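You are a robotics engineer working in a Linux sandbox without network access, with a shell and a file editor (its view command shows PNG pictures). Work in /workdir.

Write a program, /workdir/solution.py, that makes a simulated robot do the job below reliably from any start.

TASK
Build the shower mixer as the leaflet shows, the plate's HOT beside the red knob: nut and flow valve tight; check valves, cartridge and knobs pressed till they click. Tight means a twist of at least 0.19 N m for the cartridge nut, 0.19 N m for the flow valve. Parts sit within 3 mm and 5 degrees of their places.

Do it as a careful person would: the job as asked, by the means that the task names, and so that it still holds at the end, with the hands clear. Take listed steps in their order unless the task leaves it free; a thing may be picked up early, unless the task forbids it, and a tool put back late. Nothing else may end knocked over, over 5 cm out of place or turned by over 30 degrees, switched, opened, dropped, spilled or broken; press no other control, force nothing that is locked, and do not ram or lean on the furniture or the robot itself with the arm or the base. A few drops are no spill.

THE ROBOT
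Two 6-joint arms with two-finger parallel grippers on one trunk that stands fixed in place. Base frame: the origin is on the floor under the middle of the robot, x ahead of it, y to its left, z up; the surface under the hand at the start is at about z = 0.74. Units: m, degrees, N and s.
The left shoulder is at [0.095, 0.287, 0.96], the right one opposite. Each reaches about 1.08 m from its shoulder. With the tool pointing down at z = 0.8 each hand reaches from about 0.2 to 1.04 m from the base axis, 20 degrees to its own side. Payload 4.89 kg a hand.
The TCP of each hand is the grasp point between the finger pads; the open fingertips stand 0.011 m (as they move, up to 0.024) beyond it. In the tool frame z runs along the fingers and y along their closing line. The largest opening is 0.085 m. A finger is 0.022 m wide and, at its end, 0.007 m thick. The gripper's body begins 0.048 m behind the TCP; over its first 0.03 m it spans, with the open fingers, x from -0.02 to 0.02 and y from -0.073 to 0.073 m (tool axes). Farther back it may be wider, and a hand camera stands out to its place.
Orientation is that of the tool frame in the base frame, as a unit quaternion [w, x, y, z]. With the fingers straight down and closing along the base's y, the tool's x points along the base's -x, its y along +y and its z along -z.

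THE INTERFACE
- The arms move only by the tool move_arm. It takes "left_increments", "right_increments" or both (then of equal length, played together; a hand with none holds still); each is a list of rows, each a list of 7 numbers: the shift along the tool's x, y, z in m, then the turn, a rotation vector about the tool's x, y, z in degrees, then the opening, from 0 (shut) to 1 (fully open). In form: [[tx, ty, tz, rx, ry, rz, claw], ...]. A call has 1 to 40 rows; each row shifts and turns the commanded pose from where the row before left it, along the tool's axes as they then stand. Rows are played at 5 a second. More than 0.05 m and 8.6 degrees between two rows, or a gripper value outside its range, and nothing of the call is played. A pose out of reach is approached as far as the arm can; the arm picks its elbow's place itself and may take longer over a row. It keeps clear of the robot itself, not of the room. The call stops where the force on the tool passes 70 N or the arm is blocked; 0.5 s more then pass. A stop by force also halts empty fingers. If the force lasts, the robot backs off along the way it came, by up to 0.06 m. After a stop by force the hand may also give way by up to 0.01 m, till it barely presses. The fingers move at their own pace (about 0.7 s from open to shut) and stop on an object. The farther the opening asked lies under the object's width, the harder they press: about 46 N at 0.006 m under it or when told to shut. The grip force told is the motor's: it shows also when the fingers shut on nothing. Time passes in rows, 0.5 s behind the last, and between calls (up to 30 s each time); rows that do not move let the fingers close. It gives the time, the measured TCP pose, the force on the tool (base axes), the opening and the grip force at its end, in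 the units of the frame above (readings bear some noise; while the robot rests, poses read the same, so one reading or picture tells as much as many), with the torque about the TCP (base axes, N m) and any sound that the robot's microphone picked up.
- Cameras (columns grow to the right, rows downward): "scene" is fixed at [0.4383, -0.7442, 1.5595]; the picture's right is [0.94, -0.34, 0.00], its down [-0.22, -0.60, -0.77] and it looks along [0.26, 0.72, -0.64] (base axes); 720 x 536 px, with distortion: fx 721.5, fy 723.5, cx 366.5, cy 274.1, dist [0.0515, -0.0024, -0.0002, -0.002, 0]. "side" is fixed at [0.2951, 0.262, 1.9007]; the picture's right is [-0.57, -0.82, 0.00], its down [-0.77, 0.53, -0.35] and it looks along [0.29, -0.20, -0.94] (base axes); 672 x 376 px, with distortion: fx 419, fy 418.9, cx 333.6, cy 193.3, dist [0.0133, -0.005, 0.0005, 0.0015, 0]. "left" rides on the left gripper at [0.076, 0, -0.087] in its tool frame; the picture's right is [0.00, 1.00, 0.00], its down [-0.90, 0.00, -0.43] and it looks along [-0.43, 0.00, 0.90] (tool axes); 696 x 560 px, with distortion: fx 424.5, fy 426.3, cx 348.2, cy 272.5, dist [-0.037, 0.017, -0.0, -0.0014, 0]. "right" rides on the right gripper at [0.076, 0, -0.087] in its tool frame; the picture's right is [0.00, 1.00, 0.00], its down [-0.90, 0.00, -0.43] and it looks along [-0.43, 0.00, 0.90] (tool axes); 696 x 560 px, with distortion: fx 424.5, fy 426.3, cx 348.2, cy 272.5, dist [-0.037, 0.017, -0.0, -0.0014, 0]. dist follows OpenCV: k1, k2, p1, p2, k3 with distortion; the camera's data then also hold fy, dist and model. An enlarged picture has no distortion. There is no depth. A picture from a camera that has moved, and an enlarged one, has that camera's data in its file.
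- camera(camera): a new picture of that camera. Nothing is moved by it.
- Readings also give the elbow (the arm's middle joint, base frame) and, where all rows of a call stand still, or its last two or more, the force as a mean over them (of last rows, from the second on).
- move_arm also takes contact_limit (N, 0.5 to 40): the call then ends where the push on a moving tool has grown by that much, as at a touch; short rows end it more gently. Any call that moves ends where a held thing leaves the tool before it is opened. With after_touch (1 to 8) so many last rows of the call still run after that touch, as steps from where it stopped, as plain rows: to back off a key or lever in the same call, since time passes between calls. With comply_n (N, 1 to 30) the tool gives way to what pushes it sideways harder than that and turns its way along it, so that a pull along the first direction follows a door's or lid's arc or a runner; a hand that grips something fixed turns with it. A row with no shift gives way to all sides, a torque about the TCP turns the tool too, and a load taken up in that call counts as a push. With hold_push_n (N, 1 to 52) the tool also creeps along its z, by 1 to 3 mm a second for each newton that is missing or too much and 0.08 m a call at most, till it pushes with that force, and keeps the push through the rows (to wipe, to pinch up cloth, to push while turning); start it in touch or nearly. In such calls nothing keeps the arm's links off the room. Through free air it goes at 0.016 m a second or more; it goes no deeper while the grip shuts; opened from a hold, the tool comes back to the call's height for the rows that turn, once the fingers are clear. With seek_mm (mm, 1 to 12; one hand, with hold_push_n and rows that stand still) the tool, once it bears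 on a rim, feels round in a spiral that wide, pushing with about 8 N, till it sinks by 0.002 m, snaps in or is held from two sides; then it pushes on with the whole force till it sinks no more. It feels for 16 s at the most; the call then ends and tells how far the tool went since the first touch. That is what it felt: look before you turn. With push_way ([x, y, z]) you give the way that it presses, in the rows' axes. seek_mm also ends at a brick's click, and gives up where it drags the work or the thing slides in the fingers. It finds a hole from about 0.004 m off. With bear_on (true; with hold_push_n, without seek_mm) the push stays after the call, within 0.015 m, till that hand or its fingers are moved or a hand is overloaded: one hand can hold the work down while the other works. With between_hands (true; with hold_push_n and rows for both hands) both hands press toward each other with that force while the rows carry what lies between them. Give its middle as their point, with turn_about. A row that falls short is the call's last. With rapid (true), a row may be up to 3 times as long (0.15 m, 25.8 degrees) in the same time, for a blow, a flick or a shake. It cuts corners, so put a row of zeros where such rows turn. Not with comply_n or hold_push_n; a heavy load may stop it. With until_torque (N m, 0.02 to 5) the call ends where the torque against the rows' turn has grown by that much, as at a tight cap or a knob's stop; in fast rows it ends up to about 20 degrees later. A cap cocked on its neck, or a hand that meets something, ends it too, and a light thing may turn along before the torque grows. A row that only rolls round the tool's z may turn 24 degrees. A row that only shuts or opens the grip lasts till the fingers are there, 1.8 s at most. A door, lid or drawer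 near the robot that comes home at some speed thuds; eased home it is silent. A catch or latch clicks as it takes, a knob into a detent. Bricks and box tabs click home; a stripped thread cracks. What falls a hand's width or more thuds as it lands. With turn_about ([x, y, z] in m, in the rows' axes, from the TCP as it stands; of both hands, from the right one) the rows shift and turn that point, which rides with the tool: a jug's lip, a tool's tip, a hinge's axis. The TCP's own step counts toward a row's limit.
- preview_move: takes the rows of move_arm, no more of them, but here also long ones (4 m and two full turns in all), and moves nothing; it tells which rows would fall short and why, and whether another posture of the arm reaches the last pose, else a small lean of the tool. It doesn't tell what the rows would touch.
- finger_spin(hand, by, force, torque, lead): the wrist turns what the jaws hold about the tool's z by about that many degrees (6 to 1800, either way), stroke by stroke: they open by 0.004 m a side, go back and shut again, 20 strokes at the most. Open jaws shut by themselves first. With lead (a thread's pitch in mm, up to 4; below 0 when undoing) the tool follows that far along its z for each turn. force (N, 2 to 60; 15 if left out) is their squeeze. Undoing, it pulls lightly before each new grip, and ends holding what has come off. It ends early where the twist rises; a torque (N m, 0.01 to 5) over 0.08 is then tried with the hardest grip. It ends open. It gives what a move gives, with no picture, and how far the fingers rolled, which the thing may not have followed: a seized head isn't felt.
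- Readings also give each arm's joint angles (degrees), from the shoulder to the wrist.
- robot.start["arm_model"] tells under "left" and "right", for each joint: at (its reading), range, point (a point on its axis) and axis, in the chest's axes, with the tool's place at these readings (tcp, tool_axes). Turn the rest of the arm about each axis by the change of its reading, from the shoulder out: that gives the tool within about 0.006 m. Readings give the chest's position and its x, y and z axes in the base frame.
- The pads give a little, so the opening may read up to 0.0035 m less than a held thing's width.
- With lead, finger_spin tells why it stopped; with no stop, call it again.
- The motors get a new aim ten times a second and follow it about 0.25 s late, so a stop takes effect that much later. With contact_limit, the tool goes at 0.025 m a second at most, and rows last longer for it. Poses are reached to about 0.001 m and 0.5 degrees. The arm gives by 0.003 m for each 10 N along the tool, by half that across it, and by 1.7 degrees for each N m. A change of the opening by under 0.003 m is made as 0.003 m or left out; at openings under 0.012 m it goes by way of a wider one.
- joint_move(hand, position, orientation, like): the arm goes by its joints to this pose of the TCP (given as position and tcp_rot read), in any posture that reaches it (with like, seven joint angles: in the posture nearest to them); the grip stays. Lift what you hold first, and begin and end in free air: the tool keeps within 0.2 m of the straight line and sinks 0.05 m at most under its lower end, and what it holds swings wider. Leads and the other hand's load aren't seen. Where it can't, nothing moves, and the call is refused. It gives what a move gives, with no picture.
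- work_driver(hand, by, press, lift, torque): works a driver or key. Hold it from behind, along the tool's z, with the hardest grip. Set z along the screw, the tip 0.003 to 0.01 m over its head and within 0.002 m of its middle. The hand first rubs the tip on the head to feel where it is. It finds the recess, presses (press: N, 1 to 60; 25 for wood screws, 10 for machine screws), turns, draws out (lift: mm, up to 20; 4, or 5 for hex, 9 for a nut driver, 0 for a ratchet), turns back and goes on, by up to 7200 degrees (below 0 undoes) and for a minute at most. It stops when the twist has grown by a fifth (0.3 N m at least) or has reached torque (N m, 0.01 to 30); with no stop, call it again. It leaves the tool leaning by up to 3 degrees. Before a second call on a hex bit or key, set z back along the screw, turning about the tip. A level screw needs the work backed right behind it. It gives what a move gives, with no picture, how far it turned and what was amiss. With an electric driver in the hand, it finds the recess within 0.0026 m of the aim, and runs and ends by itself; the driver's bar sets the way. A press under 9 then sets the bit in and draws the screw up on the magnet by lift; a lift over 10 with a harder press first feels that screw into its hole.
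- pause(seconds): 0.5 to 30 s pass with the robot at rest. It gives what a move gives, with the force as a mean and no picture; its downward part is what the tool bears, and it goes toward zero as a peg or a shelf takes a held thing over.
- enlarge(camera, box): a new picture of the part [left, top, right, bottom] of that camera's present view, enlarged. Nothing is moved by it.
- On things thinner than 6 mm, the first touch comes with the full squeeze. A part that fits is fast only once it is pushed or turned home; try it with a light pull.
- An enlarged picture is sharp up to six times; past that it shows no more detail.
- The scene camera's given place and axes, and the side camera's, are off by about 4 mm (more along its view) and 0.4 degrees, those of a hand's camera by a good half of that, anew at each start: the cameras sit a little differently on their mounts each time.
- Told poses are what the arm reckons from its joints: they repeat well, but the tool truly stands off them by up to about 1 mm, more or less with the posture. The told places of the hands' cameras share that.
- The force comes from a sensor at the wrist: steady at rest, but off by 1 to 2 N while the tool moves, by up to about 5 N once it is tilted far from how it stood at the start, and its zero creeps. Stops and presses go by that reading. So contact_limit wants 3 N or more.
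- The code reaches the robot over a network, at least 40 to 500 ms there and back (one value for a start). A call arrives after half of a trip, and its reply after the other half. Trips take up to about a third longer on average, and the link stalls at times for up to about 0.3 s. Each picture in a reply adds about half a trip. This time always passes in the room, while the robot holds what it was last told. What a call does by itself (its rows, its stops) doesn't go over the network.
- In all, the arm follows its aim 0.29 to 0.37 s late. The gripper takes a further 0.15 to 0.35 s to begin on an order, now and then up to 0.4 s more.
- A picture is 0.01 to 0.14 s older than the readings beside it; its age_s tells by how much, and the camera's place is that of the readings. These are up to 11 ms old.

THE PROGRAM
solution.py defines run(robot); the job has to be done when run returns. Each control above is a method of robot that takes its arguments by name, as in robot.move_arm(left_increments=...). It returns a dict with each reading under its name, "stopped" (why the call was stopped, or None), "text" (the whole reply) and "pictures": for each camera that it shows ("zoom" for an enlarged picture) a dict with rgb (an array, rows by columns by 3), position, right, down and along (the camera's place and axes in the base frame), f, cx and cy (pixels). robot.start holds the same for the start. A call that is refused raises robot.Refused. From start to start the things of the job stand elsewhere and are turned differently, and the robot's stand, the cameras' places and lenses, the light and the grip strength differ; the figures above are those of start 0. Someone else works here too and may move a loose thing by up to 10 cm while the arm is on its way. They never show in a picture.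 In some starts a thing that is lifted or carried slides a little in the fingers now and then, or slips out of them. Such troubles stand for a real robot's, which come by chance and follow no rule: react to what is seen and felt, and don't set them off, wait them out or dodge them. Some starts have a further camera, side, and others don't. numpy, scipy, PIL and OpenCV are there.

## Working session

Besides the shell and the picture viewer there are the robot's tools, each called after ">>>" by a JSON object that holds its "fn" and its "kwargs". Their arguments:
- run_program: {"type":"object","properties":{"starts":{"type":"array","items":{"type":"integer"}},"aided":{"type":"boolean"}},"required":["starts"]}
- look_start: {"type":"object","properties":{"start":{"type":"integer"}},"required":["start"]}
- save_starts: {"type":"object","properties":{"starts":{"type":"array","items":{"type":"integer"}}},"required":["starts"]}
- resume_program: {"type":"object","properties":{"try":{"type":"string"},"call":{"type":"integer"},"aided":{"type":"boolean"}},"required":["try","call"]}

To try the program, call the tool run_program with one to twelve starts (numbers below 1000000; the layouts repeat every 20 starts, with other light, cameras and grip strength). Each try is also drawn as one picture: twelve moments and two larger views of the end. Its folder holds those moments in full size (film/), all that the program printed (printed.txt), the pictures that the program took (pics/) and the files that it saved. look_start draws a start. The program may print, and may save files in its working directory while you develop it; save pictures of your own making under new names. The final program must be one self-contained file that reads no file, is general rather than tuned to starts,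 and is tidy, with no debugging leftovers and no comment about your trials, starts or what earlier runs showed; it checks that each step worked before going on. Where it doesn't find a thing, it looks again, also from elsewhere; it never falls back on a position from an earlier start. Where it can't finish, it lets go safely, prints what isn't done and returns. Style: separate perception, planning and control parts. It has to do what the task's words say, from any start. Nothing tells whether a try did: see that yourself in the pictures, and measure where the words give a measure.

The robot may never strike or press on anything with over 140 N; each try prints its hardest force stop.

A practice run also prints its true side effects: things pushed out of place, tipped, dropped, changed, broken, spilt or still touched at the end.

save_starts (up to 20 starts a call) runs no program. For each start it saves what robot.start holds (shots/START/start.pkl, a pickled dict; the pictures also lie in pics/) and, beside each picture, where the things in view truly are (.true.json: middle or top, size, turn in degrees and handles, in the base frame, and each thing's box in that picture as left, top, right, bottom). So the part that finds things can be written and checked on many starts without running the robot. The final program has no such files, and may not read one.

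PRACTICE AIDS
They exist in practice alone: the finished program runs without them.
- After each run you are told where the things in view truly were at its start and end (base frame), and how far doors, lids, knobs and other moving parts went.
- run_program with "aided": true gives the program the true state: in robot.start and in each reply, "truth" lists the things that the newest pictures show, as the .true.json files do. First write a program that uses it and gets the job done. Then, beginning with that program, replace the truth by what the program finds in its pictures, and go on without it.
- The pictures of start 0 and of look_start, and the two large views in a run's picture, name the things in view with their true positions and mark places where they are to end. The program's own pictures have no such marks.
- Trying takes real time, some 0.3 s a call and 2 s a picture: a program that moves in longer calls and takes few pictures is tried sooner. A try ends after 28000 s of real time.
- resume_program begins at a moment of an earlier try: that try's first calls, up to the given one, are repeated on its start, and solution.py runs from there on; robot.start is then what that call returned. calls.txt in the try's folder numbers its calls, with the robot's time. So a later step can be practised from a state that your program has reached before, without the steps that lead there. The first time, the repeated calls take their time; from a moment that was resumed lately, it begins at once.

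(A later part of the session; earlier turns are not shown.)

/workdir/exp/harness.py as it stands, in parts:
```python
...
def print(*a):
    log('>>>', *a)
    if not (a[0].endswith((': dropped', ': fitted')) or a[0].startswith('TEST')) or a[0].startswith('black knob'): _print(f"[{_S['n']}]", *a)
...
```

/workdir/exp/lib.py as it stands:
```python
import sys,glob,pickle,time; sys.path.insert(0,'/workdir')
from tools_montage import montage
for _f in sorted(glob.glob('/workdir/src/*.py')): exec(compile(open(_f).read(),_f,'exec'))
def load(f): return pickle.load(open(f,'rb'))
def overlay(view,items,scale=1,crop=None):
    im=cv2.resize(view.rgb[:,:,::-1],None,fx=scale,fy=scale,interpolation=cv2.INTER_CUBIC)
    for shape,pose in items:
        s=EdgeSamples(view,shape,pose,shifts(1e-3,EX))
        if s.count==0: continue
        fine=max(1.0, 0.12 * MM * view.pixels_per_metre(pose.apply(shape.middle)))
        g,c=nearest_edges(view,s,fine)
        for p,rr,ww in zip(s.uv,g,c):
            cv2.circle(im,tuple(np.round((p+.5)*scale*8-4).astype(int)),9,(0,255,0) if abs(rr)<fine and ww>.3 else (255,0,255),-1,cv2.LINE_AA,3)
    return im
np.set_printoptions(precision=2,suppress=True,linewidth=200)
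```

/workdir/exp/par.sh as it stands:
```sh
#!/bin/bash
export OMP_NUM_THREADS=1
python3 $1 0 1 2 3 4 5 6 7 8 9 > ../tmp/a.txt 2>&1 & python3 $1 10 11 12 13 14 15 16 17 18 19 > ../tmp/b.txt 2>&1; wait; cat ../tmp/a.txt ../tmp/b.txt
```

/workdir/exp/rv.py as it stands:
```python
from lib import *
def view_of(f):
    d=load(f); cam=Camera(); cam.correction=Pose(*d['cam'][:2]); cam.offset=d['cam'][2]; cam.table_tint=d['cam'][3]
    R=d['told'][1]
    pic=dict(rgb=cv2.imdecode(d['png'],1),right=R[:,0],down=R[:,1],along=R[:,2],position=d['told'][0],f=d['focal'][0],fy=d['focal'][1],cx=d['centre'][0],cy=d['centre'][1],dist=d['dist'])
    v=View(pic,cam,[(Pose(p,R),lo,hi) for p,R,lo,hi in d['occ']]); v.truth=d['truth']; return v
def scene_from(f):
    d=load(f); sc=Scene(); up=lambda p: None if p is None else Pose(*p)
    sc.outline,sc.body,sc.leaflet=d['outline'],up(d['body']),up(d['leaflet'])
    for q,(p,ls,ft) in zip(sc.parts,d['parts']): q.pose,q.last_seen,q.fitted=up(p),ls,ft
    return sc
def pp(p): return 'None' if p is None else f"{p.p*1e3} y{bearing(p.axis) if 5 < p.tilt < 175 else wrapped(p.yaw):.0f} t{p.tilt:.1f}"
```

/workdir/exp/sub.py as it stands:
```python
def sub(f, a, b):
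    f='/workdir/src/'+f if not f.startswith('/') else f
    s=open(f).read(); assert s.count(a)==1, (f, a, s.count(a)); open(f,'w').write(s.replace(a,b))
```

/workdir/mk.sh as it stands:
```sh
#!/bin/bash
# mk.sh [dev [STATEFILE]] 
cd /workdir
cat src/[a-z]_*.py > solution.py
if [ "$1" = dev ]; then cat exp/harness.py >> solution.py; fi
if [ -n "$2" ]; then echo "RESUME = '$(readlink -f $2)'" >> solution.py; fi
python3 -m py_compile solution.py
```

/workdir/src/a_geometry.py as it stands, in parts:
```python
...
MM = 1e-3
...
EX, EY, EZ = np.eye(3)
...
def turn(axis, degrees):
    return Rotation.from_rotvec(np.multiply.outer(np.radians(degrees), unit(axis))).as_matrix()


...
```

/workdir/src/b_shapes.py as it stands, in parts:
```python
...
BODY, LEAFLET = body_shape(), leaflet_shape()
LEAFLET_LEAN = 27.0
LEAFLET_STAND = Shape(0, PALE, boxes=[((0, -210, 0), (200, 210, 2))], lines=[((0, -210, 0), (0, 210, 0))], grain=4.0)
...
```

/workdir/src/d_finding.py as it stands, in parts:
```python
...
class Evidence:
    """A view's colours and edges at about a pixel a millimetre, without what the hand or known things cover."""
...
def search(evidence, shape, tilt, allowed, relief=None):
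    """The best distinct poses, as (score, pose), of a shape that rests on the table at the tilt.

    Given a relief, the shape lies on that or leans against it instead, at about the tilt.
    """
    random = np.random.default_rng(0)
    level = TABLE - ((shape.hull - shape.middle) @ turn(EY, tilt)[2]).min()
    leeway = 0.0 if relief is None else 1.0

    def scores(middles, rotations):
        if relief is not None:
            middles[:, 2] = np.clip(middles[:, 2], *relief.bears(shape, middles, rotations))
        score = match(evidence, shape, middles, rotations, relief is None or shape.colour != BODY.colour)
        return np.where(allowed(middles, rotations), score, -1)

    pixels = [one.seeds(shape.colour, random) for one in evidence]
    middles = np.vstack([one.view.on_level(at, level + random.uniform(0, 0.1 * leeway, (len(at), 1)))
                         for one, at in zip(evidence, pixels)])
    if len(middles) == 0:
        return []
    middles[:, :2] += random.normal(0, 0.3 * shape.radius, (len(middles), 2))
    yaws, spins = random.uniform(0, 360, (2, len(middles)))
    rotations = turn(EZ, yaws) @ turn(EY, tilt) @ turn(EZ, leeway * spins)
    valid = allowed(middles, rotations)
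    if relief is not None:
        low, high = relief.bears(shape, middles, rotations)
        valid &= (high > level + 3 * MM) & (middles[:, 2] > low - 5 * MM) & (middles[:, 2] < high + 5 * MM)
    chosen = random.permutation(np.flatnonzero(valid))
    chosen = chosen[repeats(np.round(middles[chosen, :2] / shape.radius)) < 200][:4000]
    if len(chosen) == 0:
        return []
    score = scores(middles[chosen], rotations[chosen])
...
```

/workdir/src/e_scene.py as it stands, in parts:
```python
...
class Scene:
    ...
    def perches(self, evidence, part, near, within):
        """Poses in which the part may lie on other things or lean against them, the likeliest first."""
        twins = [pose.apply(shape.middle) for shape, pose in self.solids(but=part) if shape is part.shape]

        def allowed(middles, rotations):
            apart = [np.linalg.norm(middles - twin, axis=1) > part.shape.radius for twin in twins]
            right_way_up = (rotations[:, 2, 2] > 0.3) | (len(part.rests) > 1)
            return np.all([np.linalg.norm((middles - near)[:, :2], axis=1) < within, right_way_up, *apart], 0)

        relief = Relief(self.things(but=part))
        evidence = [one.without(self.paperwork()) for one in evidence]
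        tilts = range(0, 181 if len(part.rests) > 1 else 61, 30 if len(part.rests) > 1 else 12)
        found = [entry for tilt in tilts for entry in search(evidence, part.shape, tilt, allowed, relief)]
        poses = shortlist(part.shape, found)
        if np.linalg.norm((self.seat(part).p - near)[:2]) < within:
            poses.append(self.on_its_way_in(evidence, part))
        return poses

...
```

```bash
cd /workdir && grep -H "EXAMINE" runs/0[2-3]*/log.txt | grep -E "table=False|None" | cut -c1-220
```

```text
runs/020_start16/log.txt:   EXAMINE 393 cartridge nut near [789.7 258.8 946. ] -> [794.5 243.7 829.7] y154 t49.9 table=False cpu12
runs/020_start16/log.txt:   EXAMINE 529 cartridge's sleeve near [791.8 245.9 979.7] -> [792.8 244.6 780. ] y140 t0.0 table=False cpu11
runs/020_start16/log.txt:   EXAMINE 580 flow valve's sleeve near [803.9 150.7 978.9] -> [804.2 149.6 780. ] y130 t0.1 table=False cpu15
runs/021_start16/log.txt:   EXAMINE 652 cover plate near [725.2 235.2 959.7] -> [807.2 202.4 813.2] y7 t3.4 table=False cpu12
runs/021_start16/log.txt:   EXAMINE 697 cover plate near [614.2 156.2 814.8] -> [611.4 112.  781.6] y-21 t26.5 table=False cpu10
runs/021_start16/log.txt:   EXAMINE 723 cover plate near [611.4 157.2 815.6] -> [611.6 108.  780.7] y-25 t24.1 table=False cpu10
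runs/021_start16/log.txt:   EXAMINE 755 cover plate near [618.6 110.7 743. ] -> [615.7 109.8 780.5] y-20 t24.8 table=False cpu10
runs/021_start16/log.txt:   EXAMINE 786 cover plate near [618.4 110.7 743. ] -> [617.1 110.5 780.3] y-18 t25.1 table=False cpu8
runs/021_start16/log.txt:   EXAMINE 816 cover plate near [619.9 109.  743. ] -> [612.2 110.8 780.5] y-20 t25.6 table=False cpu8
runs/021_start16/log.txt:   EXAMINE 847 cover plate near [621.6 110.7 743. ] -> [613.7 111.  780.1] y-17 t25.8 table=False cpu8
runs/021_start16/log.txt:   EXAMINE 877 cover plate near [616.9 109.8 743. ] -> [616.3 108.3 779.5] y-19 t24.6 table=False cpu9
runs/021_start16/log.txt:   EXAMINE 907 cover plate near [616.9 110.9 743. ] -> [613.7 111.7 779.6] y-17 t26.0 table=False cpu9
runs/022_start20/log.txt:   EXAMINE 134 red check valve near [590.3 142.2 746.7] -> None table=False cpu13
runs/022_start20/log.txt:   EXAMINE 175 red check valve near [694.8 122.9 740. ] -> [712.  125.4 782.9] y159 t17.3 table=False cpu9
runs/022_start20/log.txt:   EXAMINE 187 red check valve near [708.8 126.6 793.9] -> [706.5 128.  803.4] y-17 t161.1 table=False cpu9
runs/022_start20/log.txt:   EXAMINE 211 red check valve near [725.4 138.6 813.7] -> [714.6 124.9 782.3] y164 t22.0 table=False cpu9
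runs/022_start20/log.txt:   EXAMINE 233 red check valve near [712.6 125.7 796.7] -> [711.5 124.8 806.3] y-172 t177.7 table=False cpu8
runs/022_start20/log.txt:   EXAMINE 254 red check valve near [711.1 124.7 794.8] -> [706.1 127.9 804.9] y-17 t161.6 table=False cpu9
runs/022_start20/log.txt:   EXAMINE 278 red check valve near [708.4 130.3 819.9] -> [706.4 127.8 803.5] y-15 t161.1 table=False cpu9
runs/022_start20/log.txt:   EXAMINE 294 red check valve near [712.1 125.9 796.5] -> [713.2 125.9 782.5] y163 t19.5 table=False cpu7
runs/022_start20/log.txt:   EXAMINE 303 red check valve near [709.6 127.1 793.3] -> [705.5 128.3 805.8] y-16 t160.3 table=False cpu8
runs/022_start20/log.txt:   EXAMINE 318 red check valve near [711.8 126.3 796.9] -> [715.3 109.8 783.4] y106 t78.8 table=False cpu10
runs/022_start20/log.txt:   EXAMINE 329 red check valve near [712.2 120.7 785.6] -> [713.3 125.6 782.4] y161 t19.4 table=False cpu9
runs/022_start20/log.txt:   EXAMINE 350 red check valve near [713.2 123.4 794.6] -> [705.6 127.5 805.3] y-14 t161.4 table=False cpu8
runs/022_start20/log.txt:   EXAMINE 365 red check valve near [712.4 125.9 796.8] -> [714.5 108.1 783.7] y98 t83.5 table=False cpu10
runs/022_start20/log.txt:   EXAMINE 376 red check valve near [712.8 119.4 785. ] -> [706.7 117.7 794.7] y62 t123.2 table=False cpu12
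runs/022_start20/log.txt:   EXAMINE 387 red check valve near [711.2 126.2 788.4] -> [714.8 109.2 782.6] y96 t83.0 table=False cpu10
runs/022_start20/log.txt:   EXAMINE 398 red check valve near [713.5 120.6 784. ] -> [713.1 107.1 784.3] y95 t83.8 table=False cpu10
runs/022_start20/log.txt:   EXAMINE 409 red check valve near [712.2 118.5 785.5] -> [707.2 119.  794.6] y64 t125.0 table=False cpu11
runs/022_start21/log.txt:   EXAMINE 270 cartridge's sleeve near [ 786.9 -106.1  980.7] -> None table=False cpu21
runs/022_start21/log.txt:   EXAMINE 374 flow valve's sleeve near [ 797.9 -207.9  981.6] -> [ 801.9 -206.   779.6] y-9 t0.0 table=False cpu12
runs/022_start21/log.txt:   EXAMINE 402 cover plate near [ 732.3 -221.4  946.4] -> [ 729.7 -273.2  760.6] y-155 t21.7 table=False cpu12
runs/022_start21/log.txt:   EXAMINE 485 red knob near [ 811.6 -109.7  952. ] -> [ 798.5 -207.7  848.3] y175 t177.5 table=False cpu9
runs/022_start21/log.txt:   EXAMINE 495 red knob near [ 799.2 -208.   831.5] -> [ 817.6 -111.2  838.6] y-9 t0.3 table=False cpu7
runs/022_start21/log.txt:   EXAMINE 512 red knob near [ 811.  -110.2  853.2] -> [ 803.7 -203.9  865.5] y-69 t167.8 table=False cpu13
runs/022_start21/log.txt:   EXAMINE 532 red knob near [ 807.5 -215.5  863.3] -> [ 817.6 -111.2  838.7] y-9 t0.3 table=False cpu8
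runs/022_start21/log.txt:   EXAMINE 550 red knob near [ 809.3 -112.1  853.8] -> [ 803.2 -203.1  865.6] y-59 t168.8 table=False cpu13
runs/022_start21/log.txt:   EXAMINE 564 red knob near [ 804.9 -205.9  849.1] -> [ 817.6 -111.3  838.7] y-9 t0.2 table=False cpu8
runs/022_start21/log.txt:   EXAMINE 581 red knob near [ 810.7 -110.4  854.2] -> [ 802.5 -201.2  875.7] y-71 t165.9 table=False cpu12
runs/022_start21/log.txt:   EXAMINE 597 red knob near [ 803.9 -205.   859.4] -> [ 817.6 -111.3  838.6] y-9 t0.2 table=False cpu7
runs/022_start21/log.txt:   EXAMINE 614 red knob near [ 811.3 -113.5  852.9] -> [ 801.7 -205.5  852. ] y-87 t169.0 table=False cpu11
runs/022_start21/log.txt:   EXAMINE 628 red knob near [ 799.7 -213.5  830. ] -> [ 817.5 -111.2  838.7] y-9 t0.3 table=False cpu8
runs/022_start21/log.txt:   EXAMINE 645 red knob near [ 811.2 -110.1  852.8] -> [ 802.3 -205.2  851.5] y-78 t171.2 table=False cpu12
runs/022_start21/log.txt:   EXAMINE 659 red knob near [ 802.9 -207.8  834.9] -> [ 817.7 -111.1  838.9] y-9 t0.4 table=False cpu8
runs/022_start21/log.txt:   EXAMINE 676 red knob near [ 806.8 -112.2  850.2] -> [ 802.1 -201.5  874.8] y-71 t166.3 table=False cpu12
runs/022_start24/log.txt:   EXAMINE 211 cartridge nut near [777.2  58.8 946.4] -> [781.6  50.1 876.1] y-4 t50.1 table=False cpu11
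runs/022_start24/log.txt:   EXAMINE 227 cartridge nut near [790.   49.5 883.2] -> [780.5  46.4 812.1] y42 t14.1 table=False cpu13
runs/022_start24/log.txt:   EXAMINE 299 flow valve near [775.4 -55.7 930.4] -> None table=False cpu25
runs/022_start24/log.txt:   EXAMINE 338 flow valve near [779.   -1.9 740. ] -> None table=False cpu26
runs/022_start24/log.txt:   EXAMINE 375 flow valve near [779.   -1.9 740. ] -> None table=False cpu28
runs/022_start25/log.txt:   EXAMINE 227 cartridge near [630.3  68.  938.2] -> [619.1  65.8 858.1] y-33 t165.4 table=False cpu7
runs/022_start25/log.txt:   EXAMINE 243 cartridge near [630.3  58.5 819.5] -> [618.5  68.1 861.6] y-37 t168.3 table=False cpu8
runs/022_start25/log.txt:   EXAMINE 259 cartridge near [624.4  63.8 826.4] -> [618.8  67.3 860.5] y-28 t168.9 table=False cpu7
runs/022_start25/log.txt:   EXAMINE 271 cartridge near [624.9  64.1 825.1] -> [618.7  67.5 860.3] y-31 t169.1 table=False cpu9
runs/022_start25/log.txt:   EXAMINE 287 cartridge near [624.6  64.1 824.9] -> [618.7  67.3 860.6] y-28 t168.8 table=False cpu7
runs/022_start25/log.txt:   EXAMINE 299 cartridge near [624.8  64.  825.3] -> [618.1  65.2 859.4] y-31 t165.1 table=False cpu7
runs/022_start25/log.txt:   EXAMINE 314 cartridge near [630.1  58.3 820.4] -> [618.6  67.5 860.7] y-28 t168.7 table=False cpu7
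runs/022_start25/log.txt:   EXAMINE 326 cartridge near [624.8  64.2 825.4] -> [620.6  66.  849.1] y-33 t168.5 table=False cpu8
runs/022_start25/log.txt:   EXAMINE 343 cartridge near [642.3  72.1 845.7] -> [617.5  67.9 868.3] y-28 t169.1 table=False cpu7
runs/022_start25/log.txt:   EXAMINE 356 cartridge near [623.5  64.6 833. ] -> [618.9  67.1 860. ] y-31 t169.8 table=False cpu7
runs/022_start25/log.txt:   EXAMINE 368 cartridge near [624.4  63.8 824.6] -> [619.2  66.7 857.4] y-36 t169.2 table=False cpu7
runs/022_start25/log.txt:   EXAMINE 380 cartridge near [624.7  62.8 822.1] -> [618.7  67.4 861.3] y-29 t168.9 table=False cpu6
runs/022_start25/log.txt:   EXAMINE 392 cartridge near [624.8  64.  825.9] -> [618.4  67.3 861.1] y-30 t169.2 table=False cpu8
runs/022_start26/log.txt:   EXAMINE 226 cartridge nut near [574.3 354.5 790.4] -> [552.1 380.4 739.1] y150 t0.1 table=False cpu12
runs/022_start26/log.txt:   EXAMINE 351 flow valve's sleeve near [693.4 139.2 952.7] -> [684.4 137.1 751.1] y-170 t22.9 table=False cpu19
runs/022_start26/log.txt:   EXAMINE 441 cover plate near [737.1 242.3 964.4] -> [739.8 194.7 829.2] y-169 t50.8 table=False cpu12
runs/022_start27/log.txt:   EXAMINE 179 cartridge near [749.1 133.7 935.7] -> [750.  133.9 757.9] y126 t0.1 table=False cpu11
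runs/022_start27/log.txt:   EXAMINE 257 cartridge nut near [549.1 101.6 751. ] -> None table=False cpu8
runs/022_start27/log.txt:   EXAMINE 297 cartridge nut near [547.8  99.8 751. ] -> None table=False cpu8
runs/022_start27/log.txt:   EXAMINE 379 cartridge nut near [547.7  99.6 751. ] -> None table=False cpu8
runs/022_start27/log.txt:   EXAMINE 419 cartridge nut near [547.7  99.5 751. ] -> None table=False cpu7
runs/022_start27/log.txt:   EXAMINE 467 cartridge nut near [548.2 100.9 751. ] -> None table=False cpu7
runs/022_start27/log.txt:   EXAMINE 517 cartridge nut near [549.  101.7 751. ] -> None table=False cpu8
runs/022_start27/log.txt:   EXAMINE 567 cartridge nut near [547.7  99.8 751. ] -> None table=False cpu7
runs/022_start27/log.txt:   EXAMINE 603 cartridge nut near [798.1  89.7 740. ] -> [805.3 114.9 875. ] y-178 t122.7 table=False cpu14
runs/022_start27/log.txt:   EXAMINE 619 cartridge nut near [796.1 114.6 869. ] -> None table=False cpu16
runs/023_start28/log.txt:   EXAMINE 321 flow valve's sleeve near [625.2 -51.  958.4] -> None table=False cpu24
runs/023_start28/log.txt:   EXAMINE 386 flow valve's sleeve near [693.4 -25.8 740. ] -> None table=False cpu13
runs/023_start28/log.txt:   EXAMINE 481 cover plate near [681.6  20.8 962.8] -> None table=False cpu10
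runs/023_start28/log.txt:   EXAMINE 512 cover plate near [693.4 -25.8 740. ] -> [682.6 -25.  830. ] y176 t53.1 table=False cpu9
runs/023_start28/log.txt:   EXAMINE 572 red knob near [696.8  21.7 952.1] -> [696.4  22.4 837.2] y-4 t0.3 table=False cpu20
runs/023_start28/log.txt:   EXAMINE 623 black knob near [671.2 -73.3 955.2] -> None table=False cpu12
runs/023_start29/log.txt:   EXAMINE 204 red check valve near [703.8  39.3 910.5] -> [723.4  22.  787.7] y112 t90.0 table=False cpu8
runs/023_start29/log.txt:   EXAMINE 214 red check valve near [719.   32.7 787.7] -> [723.   21.8 788.2] y112 t89.9 table=False cpu8
runs/023_start29/log.txt:   EXAMINE 223 red check valve near [718.7  32.4 788.2] -> [723.1  21.7 788.2] y112 t90.0 table=False cpu9
runs/023_start29/log.txt:   EXAMINE 232 red check valve near [718.8  32.3 788.2] -> [723.   21.8 788.2] y112 t89.9 table=False cpu9
runs/023_start29/log.txt:   EXAMINE 241 red check valve near [718.7  32.4 788.2] -> [722.7  21.7 788.5] y112 t89.9 table=False cpu12
runs/023_start29/log.txt:   EXAMINE 254 red check valve near [718.4  32.3 788.5] -> [723.3  21.8 787.8] y112 t90.0 table=False cpu8
runs/023_start29/log.txt:   EXAMINE 263 red check valve near [719.   32.4 787.8] -> [722.9  22.1 788.3] y112 t89.9 table=False cpu12
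runs/023_start29/log.txt:   EXAMINE 276 red check valve near [718.6  32.7 788.3] -> [723.1  21.7 788.2] y112 t89.9 table=False cpu8
runs/023_start29/log.txt:   EXAMINE 285 red check valve near [718.8  32.3 788.2] -> [723.1  21.7 788.1] y112 t89.9 table=False cpu9
runs/023_start29/log.txt:   EXAMINE 294 red check valve near [718.8  32.4 788.1] -> [723.6  22.2 787.6] y112 t89.9 table=False cpu12
runs/023_start29/log.txt:   EXAMINE 311 red check valve near [719.3  32.9 787.6] -> [723.6  22.2 787.5] y112 t89.9 table=False cpu8
runs/023_start29/log.txt:   EXAMINE 320 red check valve near [719.3  32.9 787.6] -> [723.3  22.1 788.2] y112 t90.0 table=False cpu9
runs/023_start29/log.txt:   EXAMINE 329 red check valve near [719.   32.7 788.2] -> [723.2  21.9 788.1] y112 t89.9 table=False cpu9
runs/023_start30/log.txt:   EXAMINE 529 flow valve's sleeve near [705.1  -6.6 981.1] -> [722.  -10.3 779.5] y-168 t0.1 table=False cpu18
runs/023_start30/log.txt:   EXAMINE 567 cover plate near [731.5 -63.5 970.8] -> [822.1 -53.3 751.2] y-26 t12.0 table=False cpu13
runs/023_start31/log.txt:   EXAMINE 341 cartridge nut near [675.5  83.1 948.4] -> [676.3  84.4 801. ] y-133 t0.8 table=False cpu13
runs/023_start31/log.txt:   EXAMINE 364 cartridge nut near [677.   84.6 889.5] -> [676.5  84.6 801.2] y125 t0.8 table=False cpu13
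runs/023_start31/log.txt:   EXAMINE 497 cartridge's sleeve near [678.1  88.5 980.3] -> [676.8  84.8 810.9] y72 t22.5 table=False cpu20
runs/023_start31/log.txt:   EXAMINE 569 flow valve's sleeve near [608.1   1.5 949.8] -> None table=False cpu17
runs/023_start31/log.txt:   EXAMINE 624 flow valve's sleeve near [675.8  36.1 740. ] -> None table=False cpu12
runs/023_start31/log.txt:   EXAMINE 674 flow valve's sleeve near [675.8  36.1 740. ] -> None table=False cpu12
runs/023_start32/log.txt:   EXAMINE 94 blue check valve near [789.5  81.1 899.5] -> [788.3 101.1 787.6] y-10 t90.1 table=False cpu8
runs/023_start32/log.txt:   EXAMINE 104 blue check valve near [799.6  99.1 787.5] -> [788.1 101.2 787.5] y-10 t90.1 table=False cpu8
runs/023_start32/log.txt:   EXAMINE 113 blue check valve near [799.4  99.1 787.4] -> [788.3 101.3 787.5] y-10 t90.2 table=False cpu8
runs/023_start32/log.txt:   EXAMINE 122 blue check valve near [799.6  99.2 787.5] -> [788.1 101.1 787.4] y-10 t90.1 table=False cpu7
runs/023_start32/log.txt:   EXAMINE 131 blue check valve near [799.4  99.1 787.4] -> [788.5 101.1 787.6] y-10 t90.1 table=False cpu9
runs/023_start32/log.txt:   EXAMINE 140 blue check valve near [799.8  99.1 787.6] -> [788.4 101.4 787.4] y-10 t90.2 table=False cpu8
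runs/023_start32/log.txt:   EXAMINE 149 blue check valve near [799.8  99.4 787.3] -> [788.3 101.2 787.2] y-10 t90.1 table=False cpu8
runs/023_start32/log.txt:   EXAMINE 158 blue check valve near [799.7  99.2 787.2] -> [788.4 101.1 787.6] y-10 t90.1 table=False cpu7
runs/023_start32/log.txt:   EXAMINE 167 blue check valve near [799.7  99.  787.5] -> [788.3 101.2 787.6] y-10 t90.1 table=False cpu8
runs/023_start32/log.txt:   EXAMINE 176 blue check valve near [799.6  99.2 787.5] -> [788.3 101.2 787.5] y-10 t90.1 table=False cpu8
runs/023_start32/log.txt:   EXAMINE 185 blue check valve near [799.7  99.1 787.5] -> [788.4 101.1 787.2] y-10 t90.1 table=False cpu8
runs/023_start32/log.txt:   EXAMINE 194 blue check valve near [799.7  99.1 787.2] -> [788.4 101.3 787.6] y-10 t90.1 table=False cpu8
runs/023_start32/log.txt:   EXAMINE 203 blue check valve near [799.7  99.3 787.5] -> [788.4 101.3 787.4] y-10 t90.1 table=False cpu8
runs/023_start33/log.txt:   EXAMINE 294 cover plate near [ 777.4 -117.5  964.5] -> [789.1 -67.9 831.6] y-9 t35.3 table=False cpu11
runs/023_start33/log.txt:   EXAMINE 356 red knob near [795.2 -19.4 951.7] -> [794.9 -20.8 837.3] y-10 t0.2 table=False cpu11
runs/026_start32/log.txt:   EXAMINE 94 blue check valve near [789.5  81.1 899.5] -> [788.5 101.2 787.3] y-10 t90.1 table=False cpu8
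runs/026_start32/log.txt:   EXAMINE 112 blue check valve near [799.7  96.7 817.5] -> [783.8 102.8 787.3] y-10 t90.1 table=False cpu7
runs/026_start32/log.txt:   EXAMINE 130 blue check valve near [795.6 102.5 817.4] -> [777.2 103.9 787.2] y-11 t90.2 table=False cpu8
runs/027_start31/log.txt:   EXAMINE 341 cartridge nut near [675.5  83.1 948.4] -> [676.3  84.5 801.1] y61 t0.8 table=False cpu14
runs/028_start34/log.txt:   EXAMINE 258 flow valve near [740.   18.7 905.8] -> [727.8   7.8 752.5] y-108 t76.6 table=False cpu11
runs/028_start34/log.txt:   EXAMINE 326 cartridge's sleeve near [798.3 167.8 980.4] -> None table=False cpu25
runs/028_start34/log.txt:   EXAMINE 400 flow valve's sleeve near [716.7 758.  769. ] -> None table=False cpu4
runs/028_start34/log.txt:   EXAMINE 437 flow valve's sleeve near [802.2  63.1 740. ] -> None table=False cpu28
runs/028_start34/log.txt:   EXAMINE 494 flow valve's sleeve near [802.2  63.1 740. ] -> None table=False cpu29
runs/028_start35/log.txt:   EXAMINE 354 flow valve near [610.3 -47.7 923.9] -> [609.7 -46.  757.9] y116 t0.0 table=False cpu11
runs/028_start35/log.txt:   EXAMINE 400 cartridge's sleeve near [648.1  99.1 979.1] -> None table=False cpu15
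runs/028_start35/log.txt:   EXAMINE 573 cover plate near [711.8   7.4 954.1] -> [748.3 -28.6 759.5] y-6 t21.0 table=False cpu12
runs/028_start35/log.txt:   EXAMINE 635 red knob near [650.   56.8 954.9] -> [651.7  55.9 837. ] y-176 t0.7 table=False cpu17
runs/028_start36/log.txt:   EXAMINE 168 cartridge near [799.  199.4 740. ] -> None table=False cpu8
runs/028_start36/log.txt:   EXAMINE 200 cartridge near [799.  199.4 740. ] -> None table=False cpu8
runs/028_start37/log.txt:   EXAMINE 387 flow valve's sleeve near [ 783.3 -221.5  979.3] -> [ 788.9 -223.3  779.9] y-11 t0.2 table=False cpu12
runs/028_start37/log.txt:   EXAMINE 419 cover plate near [ 806.1 -129.7  961.5] -> [ 795.5 -176.2  825.8] y-23 t9.4 table=False cpu13
runs/028_start38/log.txt:   EXAMINE 70 blue check valve near [633.5 -44.4 898.8] -> [633.9 -43.6 781.8] y-2 t0.3 table=False cpu9
runs/028_start38/log.txt:   EXAMINE 452 cartridge's sleeve near [649.9  26.4 983. ] -> [653.4   4.6 810.5] y49 t26.6 table=False cpu26
runs/028_start38/log.txt:   EXAMINE 595 cover plate near [647.8  -1.  959.7] -> None table=False cpu12
runs/028_start38/log.txt:   EXAMINE 626 cover plate near [650.9 -44.1 740. ] -> None table=False cpu9
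runs/028_start38/log.txt:   EXAMINE 655 cover plate near [650.9 -44.1 740. ] -> None table=False cpu8
runs/028_start39/log.txt:   EXAMINE 383 flow valve's sleeve near [741.5  46.7 980.1] -> [742.   46.3 779.7] y12 t0.0 table=False cpu14
runs/028_start39/log.txt:   EXAMINE 421 cover plate near [749.2  25.8 970.6] -> [738.   75.5 838. ] y12 t0.1 table=False cpu11
runs/028_start39/log.txt:   EXAMINE 466 red knob near [723.3 145.  951.9] -> None table=False cpu22
runs/028_start39/log.txt:   EXAMINE 599 black knob near [743.4  21.3 955.8] -> None table=False cpu10
runs/028_start39/log.txt:   EXAMINE 636 black knob near [732.6  93.8 740. ] -> [782.7 178.8 834.3] y12 t122.2 table=False cpu11
runs/028_start39/log.txt:   EXAMINE 651 black knob near [796.6 181.7 825.3] -> None table=False cpu8
runs/028_start39/log.txt:   EXAMINE 687 black knob near [732.6  93.8 740. ] -> None table=False cpu13
runs/028_start39/log.txt:   EXAMINE 720 black knob near [732.6  93.8 740. ] -> None table=False cpu8
```

```bash
cd /workdir/exp && cat > p16.py <<'E'
from rv import *
cases=[('021_start16',697,[611.4,112.,781.6],26.5),('021_start16',755,[615.7,109.8,780.5],24.8),('022_start21',402,[729.7,-273.2,760.6],21.7),
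('022_start26',441,[739.8,194.7,829.2],50.8),('023_start28',481,[682.6,-25,830],53.1),('023_start28',512,[682.6,-25,830],53.1),
('023_start30',567,[822.1,-53.3,751.2],12),('023_start33',294,[789.1,-67.9,831.6],35.3),('028_start35',573,[748.3,-28.6,759.5],21),
('028_start37',419,[795.5,-176.2,825.8],9.4),('028_start38',595,[635.5,-45,830],52.3),('028_start38',626,[635.5,-45,830],52.3),('028_start38',655,[635.5,-45,830],52.3),('028_start39',421,[738,75.5,838],.1)]
_rng=np.random.default_rng
ks=[int(a) for a in sys.argv[1:]]
for k,(r,n0,p,t) in enumerate(cases):
    if k%2!=(ks[0]>0): continue
    d='/workdir/runs/'+r
    try: sc=scene_from(f'{d}/exam{n0:04d}.pkl')
    except Exception as e: print(r,n0,'missing'); continue
    q=sc.parts[7]
    fs=[f for f in sorted(glob.glob(d+'/v*.pkl')) if int(f[-8:-4])>n0][:3]
    E=[Evidence(view_of(f)) for f in fs]
    out=[]; t0=time.time()
    for seed in range(3):
        near=np.array(p)*MM+_rng(seed).normal(0,.03,3)
        ps=sc.perches(E,q,near,.15)
        hit=[i for i,x in enumerate(ps) if np.linalg.norm(x.p/MM-p)<10 and abs(x.tilt-t)<8]
        out.append(hit[0] if hit else '-')
    print(r,n0,t,out,'%.1fs'%((time.time()-t0)/3))
E
./par.sh p16.py
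```

```text
021_start16 697 26.5 [0, 0, 0] 4.7s
022_start21 402 21.7 [0, 0, 0] 5.1s
023_start28 481 53.1 ['-', '-', '-'] 5.1s
023_start30 567 12 [0, 0, 0] 4.9s
028_start35 573 21 [0, 0, 0] 5.3s
028_start38 595 52.3 [1, 5, 0] 5.2s
028_start38 655 52.3 [0, '-', '-'] 5.1s
021_start16 755 24.8 [0, 0, 0] 4.7s
022_start26 441 50.8 [0, 0, 0] 5.1s
023_start28 512 53.1 [0, '-', 0] 5.0s
023_start33 294 35.3 [0, 2, '-'] 5.1s
028_start37 419 9.4 [0, 0, 0] 5.2s
028_start38 626 52.3 [0, '-', '-'] 5.2s
028_start39 421 0.1 [0, 0, 0] 5.0s
```

```bash
cd /workdir/exp && python3 - <<'E'
from sub import sub
sub('d_finding.py', '''    rotations = turn(EZ, yaws) @ turn(EY, tilt) @ turn(EZ, leeway * spins)
''', '''    spins[::2] = 90 * (spins[::2] // 90)
    rotations = turn(EZ, yaws) @ turn(EY, tilt) @ turn(EZ, leeway * spins)
''')
E
./par.sh p16.py
```

```text
021_start16 697 26.5 [0, 0, 0] 5.0s
022_start21 402 21.7 [0, 0, 0] 5.3s
023_start28 481 53.1 ['-', 0, '-'] 5.2s
023_start30 567 12 [0, 0, 0] 4.9s
028_start35 573 21 [0, 0, 0] 5.1s
028_start38 595 52.3 [2, 0, 0] 5.4s
028_start38 655 52.3 [0, '-', '-'] 5.6s
021_start16 755 24.8 [0, 0, 0] 5.1s
022_start26 441 50.8 ['-', 3, '-'] 5.3s
023_start28 512 53.1 [1, 0, 0] 5.2s
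023_start33 294 35.3 [0, 0, 0] 4.8s
028_start37 419 9.4 [0, 0, 0] 5.2s
028_start38 626 52.3 [0, '-', 0] 5.2s
028_start39 421 0.1 [0, 0, 0] 5.4s
```

```bash
cd /workdir/exp && python3 - <<'E'
from sub import sub
sub('d_finding.py', '''    random = np.random.default_rng(0)
    level =''', '''    random = np.random.default_rng(tilt)
    level =''')
sub('e_scene.py', "tilts = range(0, 181 if len(part.rests) > 1 else 61, 30 if len(part.rests) > 1 else 12)", "tilts = range(0, 181, 30) if len(part.rests) > 1 else range(0, 65, 4)")
E
grep -n "LEAFLET_LEAN" ../src/*.py; sed -i 's/^LEAFLET_LEAN = 27.0/LEAFLET_LEAN = 27/' ../src/b_shapes.py; ./par.sh p16.py
```

```text
../src/b_shapes.py:234:LEAFLET_LEAN = 27.0
../src/e_scene.py:152:        leaflets = search(evidence, LEAFLET, LEAFLET_LEAN,
021_start16 697 26.5 [0, 0, 0] 13.4s
022_start21 402 21.7 [0, 0, 0] 13.8s
023_start28 481 53.1 [0, '-', 0] 14.5s
023_start30 567 12 [0, 0, 0] 14.4s
028_start35 573 21 [0, 0, 0] 14.3s
028_start38 595 52.3 [0, 0, 0] 14.4s
028_start38 655 52.3 [0, 0, 0] 14.8s
021_start16 755 24.8 [0, 0, 0] 13.7s
022_start26 441 50.8 [0, 5, 0] 14.6s
023_start28 512 53.1 [0, 0, 0] 14.6s
023_start33 294 35.3 [0, 0, 0] 14.2s
028_start37 419 9.4 [0, 0, 0] 14.2s
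028_start38 626 52.3 [0, 0, 0] 14.5s
028_start39 421 0.1 [0, 0, 0] 14.3s
```

```bash
cd /workdir/exp && GAIN=1,1 ./par.sh p13.py | cut -c1-200; cd .. && ./mk.sh dev && cp -r src old/src_023
```

```text
0 NO BODY
1 NO BODY
2 NO BODY
3 NO BODY
4 NO BODY
5 NO BODY
6 NO BODY
7 NO BODY
8 NO BODY
9 NO BODY
10 NO BODY
11 NO BODY
12 NO BODY
13 NO BODY
14 NO BODY
15 NO BODY
16 NO BODY
17 NO BODY
18 NO BODY
19 NO BODY
```

```bash
cd /workdir/exp && cat p13.py | head -40
```

```text
# finder on logged surveys with an exposure gain on one or both cameras
from rv import *
import glob,os,json
gl,gr=map(float,os.environ['GAIN'].split(','))
runs=sorted(glob.glob('/workdir/runs/02[45]_*'))+['/workdir/runs/028_start36']
def truth_of(s):
    T={}
    for f in glob.glob(f'/workdir/shots/{s%20}/pics/*.true.json')+glob.glob(f'/workdir/shots/{s%20+100}/pics/*.true.json'):
        j=json.load(open(f)); j=j if isinstance(j,list) else next(v for v in j.values() if isinstance(v,list))
        for t in j: T[(t['name'],round(t['centre'][0],2))]=t
    return list(T.values())
def expose(v,target,base):
    if target:
        v.rgb=np.clip(v.rgb*(target/base),0,255).astype(np.uint8); v.smooth=cv2.GaussianBlur(v.rgb.astype(np.float32),(0,0),0.8)
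    return v
def survey_of(d):
    ref=load(sorted(glob.glob(d+'/state*'))[0]); cams={'left':Camera(),'right':Camera()}; V=[]
    base={s:np.exp(ref['cams'][s][2][2])-6 for s in cams}
    for k,f in enumerate(sorted(glob.glob(d+'/v*.pkl'))[:8]):
        s='left' if k<4 else 'right'; v=expose(view_of(f),gl if k<4 else gr,base[s]); v.camera=cams[s]; V.append(v)
    learn_table_tint(cams['left'],V[:4]); learn_table_tint(cams['right'],V[4:]); return V,cams,base
if __name__=='__main__':
  for k in map(int,sys.argv[1:]):
    d=runs[k]; ref=scene_from(sorted(glob.glob(d+'/state*'))[0]); V,cams,_=survey_of(d); E=[Evidence(v) for v in V]; sc=Scene(); out=''
    if not sc.find_fixtures(E): print(k,'NO BODY'); continue
    if sc.body.gap(ref.body)[0]>.008: out+=' body off'
    if sc.leaflet is None: out+=' no leaflet'
    elif sc.leaflet.gap(ref.leaflet)[0]>.015: out+=f' leaflet off {ref.leaflet.local(sc.leaflet.p)*1e3}'
    g=np.stack(np.meshgrid(np.arange(.2,1.2,.02),np.arange(-1,1,.02)),-1); a=(sc.inset(g)>0).sum()/(ref.inset(g)>0).sum()
    if abs(a-1)>.06: out+=' area %.2f'%a
    sc.find_parts(E); T=truth_of(int(d[-2:]))
    for q in sc.parts:
        if q.pose is None: out+=' MISSING '+q.name; continue
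        tt=min(T,key=lambda t:np.linalg.norm(q.last_seen[:2]-t['centre'][:2])); e=np.linalg.norm(q.last_seen[:2]-tt['centre'][:2])
        if e>.01 or tt['name'].split()[-1]!=q.name.split()[-1]: out+=f" [{q.name}->{tt['name']} {e*1e3:.0f} tilt {q.pose.tilt:.0f}]"
    print(k,out,end='\n' if out else ' ',flush=True)
```

```bash
cd /workdir/exp && GAIN=0,0 ./par.sh p13.py | cut -c1-200; echo; echo ---; GAIN=265,0 ./par.sh p13.py | cut -c1-200
```

```text
0  1  2  [cartridge's sleeve->cartridge nut 115 tilt 0]
3  4  5  6  7  8  9  10  11  12  13  14  15  16  17  [red check valve->temperature knob 25 tilt 0]
18  19  

---
0  1  area 1.30
2  [cartridge's sleeve->cartridge nut 115 tilt 0]
3  4  area 1.06
5  6  7  area 0.92
8  area 0.92
9  10  11  area 1.12
12  13  14  15  16  17  [red check valve->temperature knob 24 tilt 0]
18  19  
```

```bash
cd /workdir && for s in 024_start42 025_start57; do grep -A10 "^body" runs/$s/log.txt | grep -E "sleeve|red check"; grep ">>>" runs/$s/log.txt | grep -v fitted; grep "plan red check" runs/$s/log.txt | head -2 | cut -c1-120; done
```

```text
   red check valve [634.2  71.5 746.7] y-52 t90.0
   cartridge's sleeve [566.9 170.6 740. ] y-13 t0.0
   flow valve's sleeve [571.7 325.  740. ] y28 t0.0
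   plan red check valve at [634.8  72.1 746.7] y-53 t90.0: left cost10.0 fits=False grip13.4 grasp [641.7  62.9 767.3] y
   plan red check valve at [634.8  71.7 746.7] y-53 t90.0: left cost10.0 fits=False grip13.4 grasp [641.8  62.6 767.3] y
   red check valve [704.4 -97.4 746.7] y140 t90.0
   cartridge's sleeve [770.2 195.5 740. ] y21 t0.0
   flow valve's sleeve [ 604.2 -154.1  740. ] y139 t0.0
   plan red check valve at [706.8 -97.2 746.7] y141 t90.0: right cost8.8 fits=False grip13.4 grasp [687.4 -81.3 766.8] y
   plan red check valve at [706.3 -96.9 746.7] y141 t90.0: right cost8.8 fits=False grip13.4 grasp [686.9 -81.1 766.8] y
```

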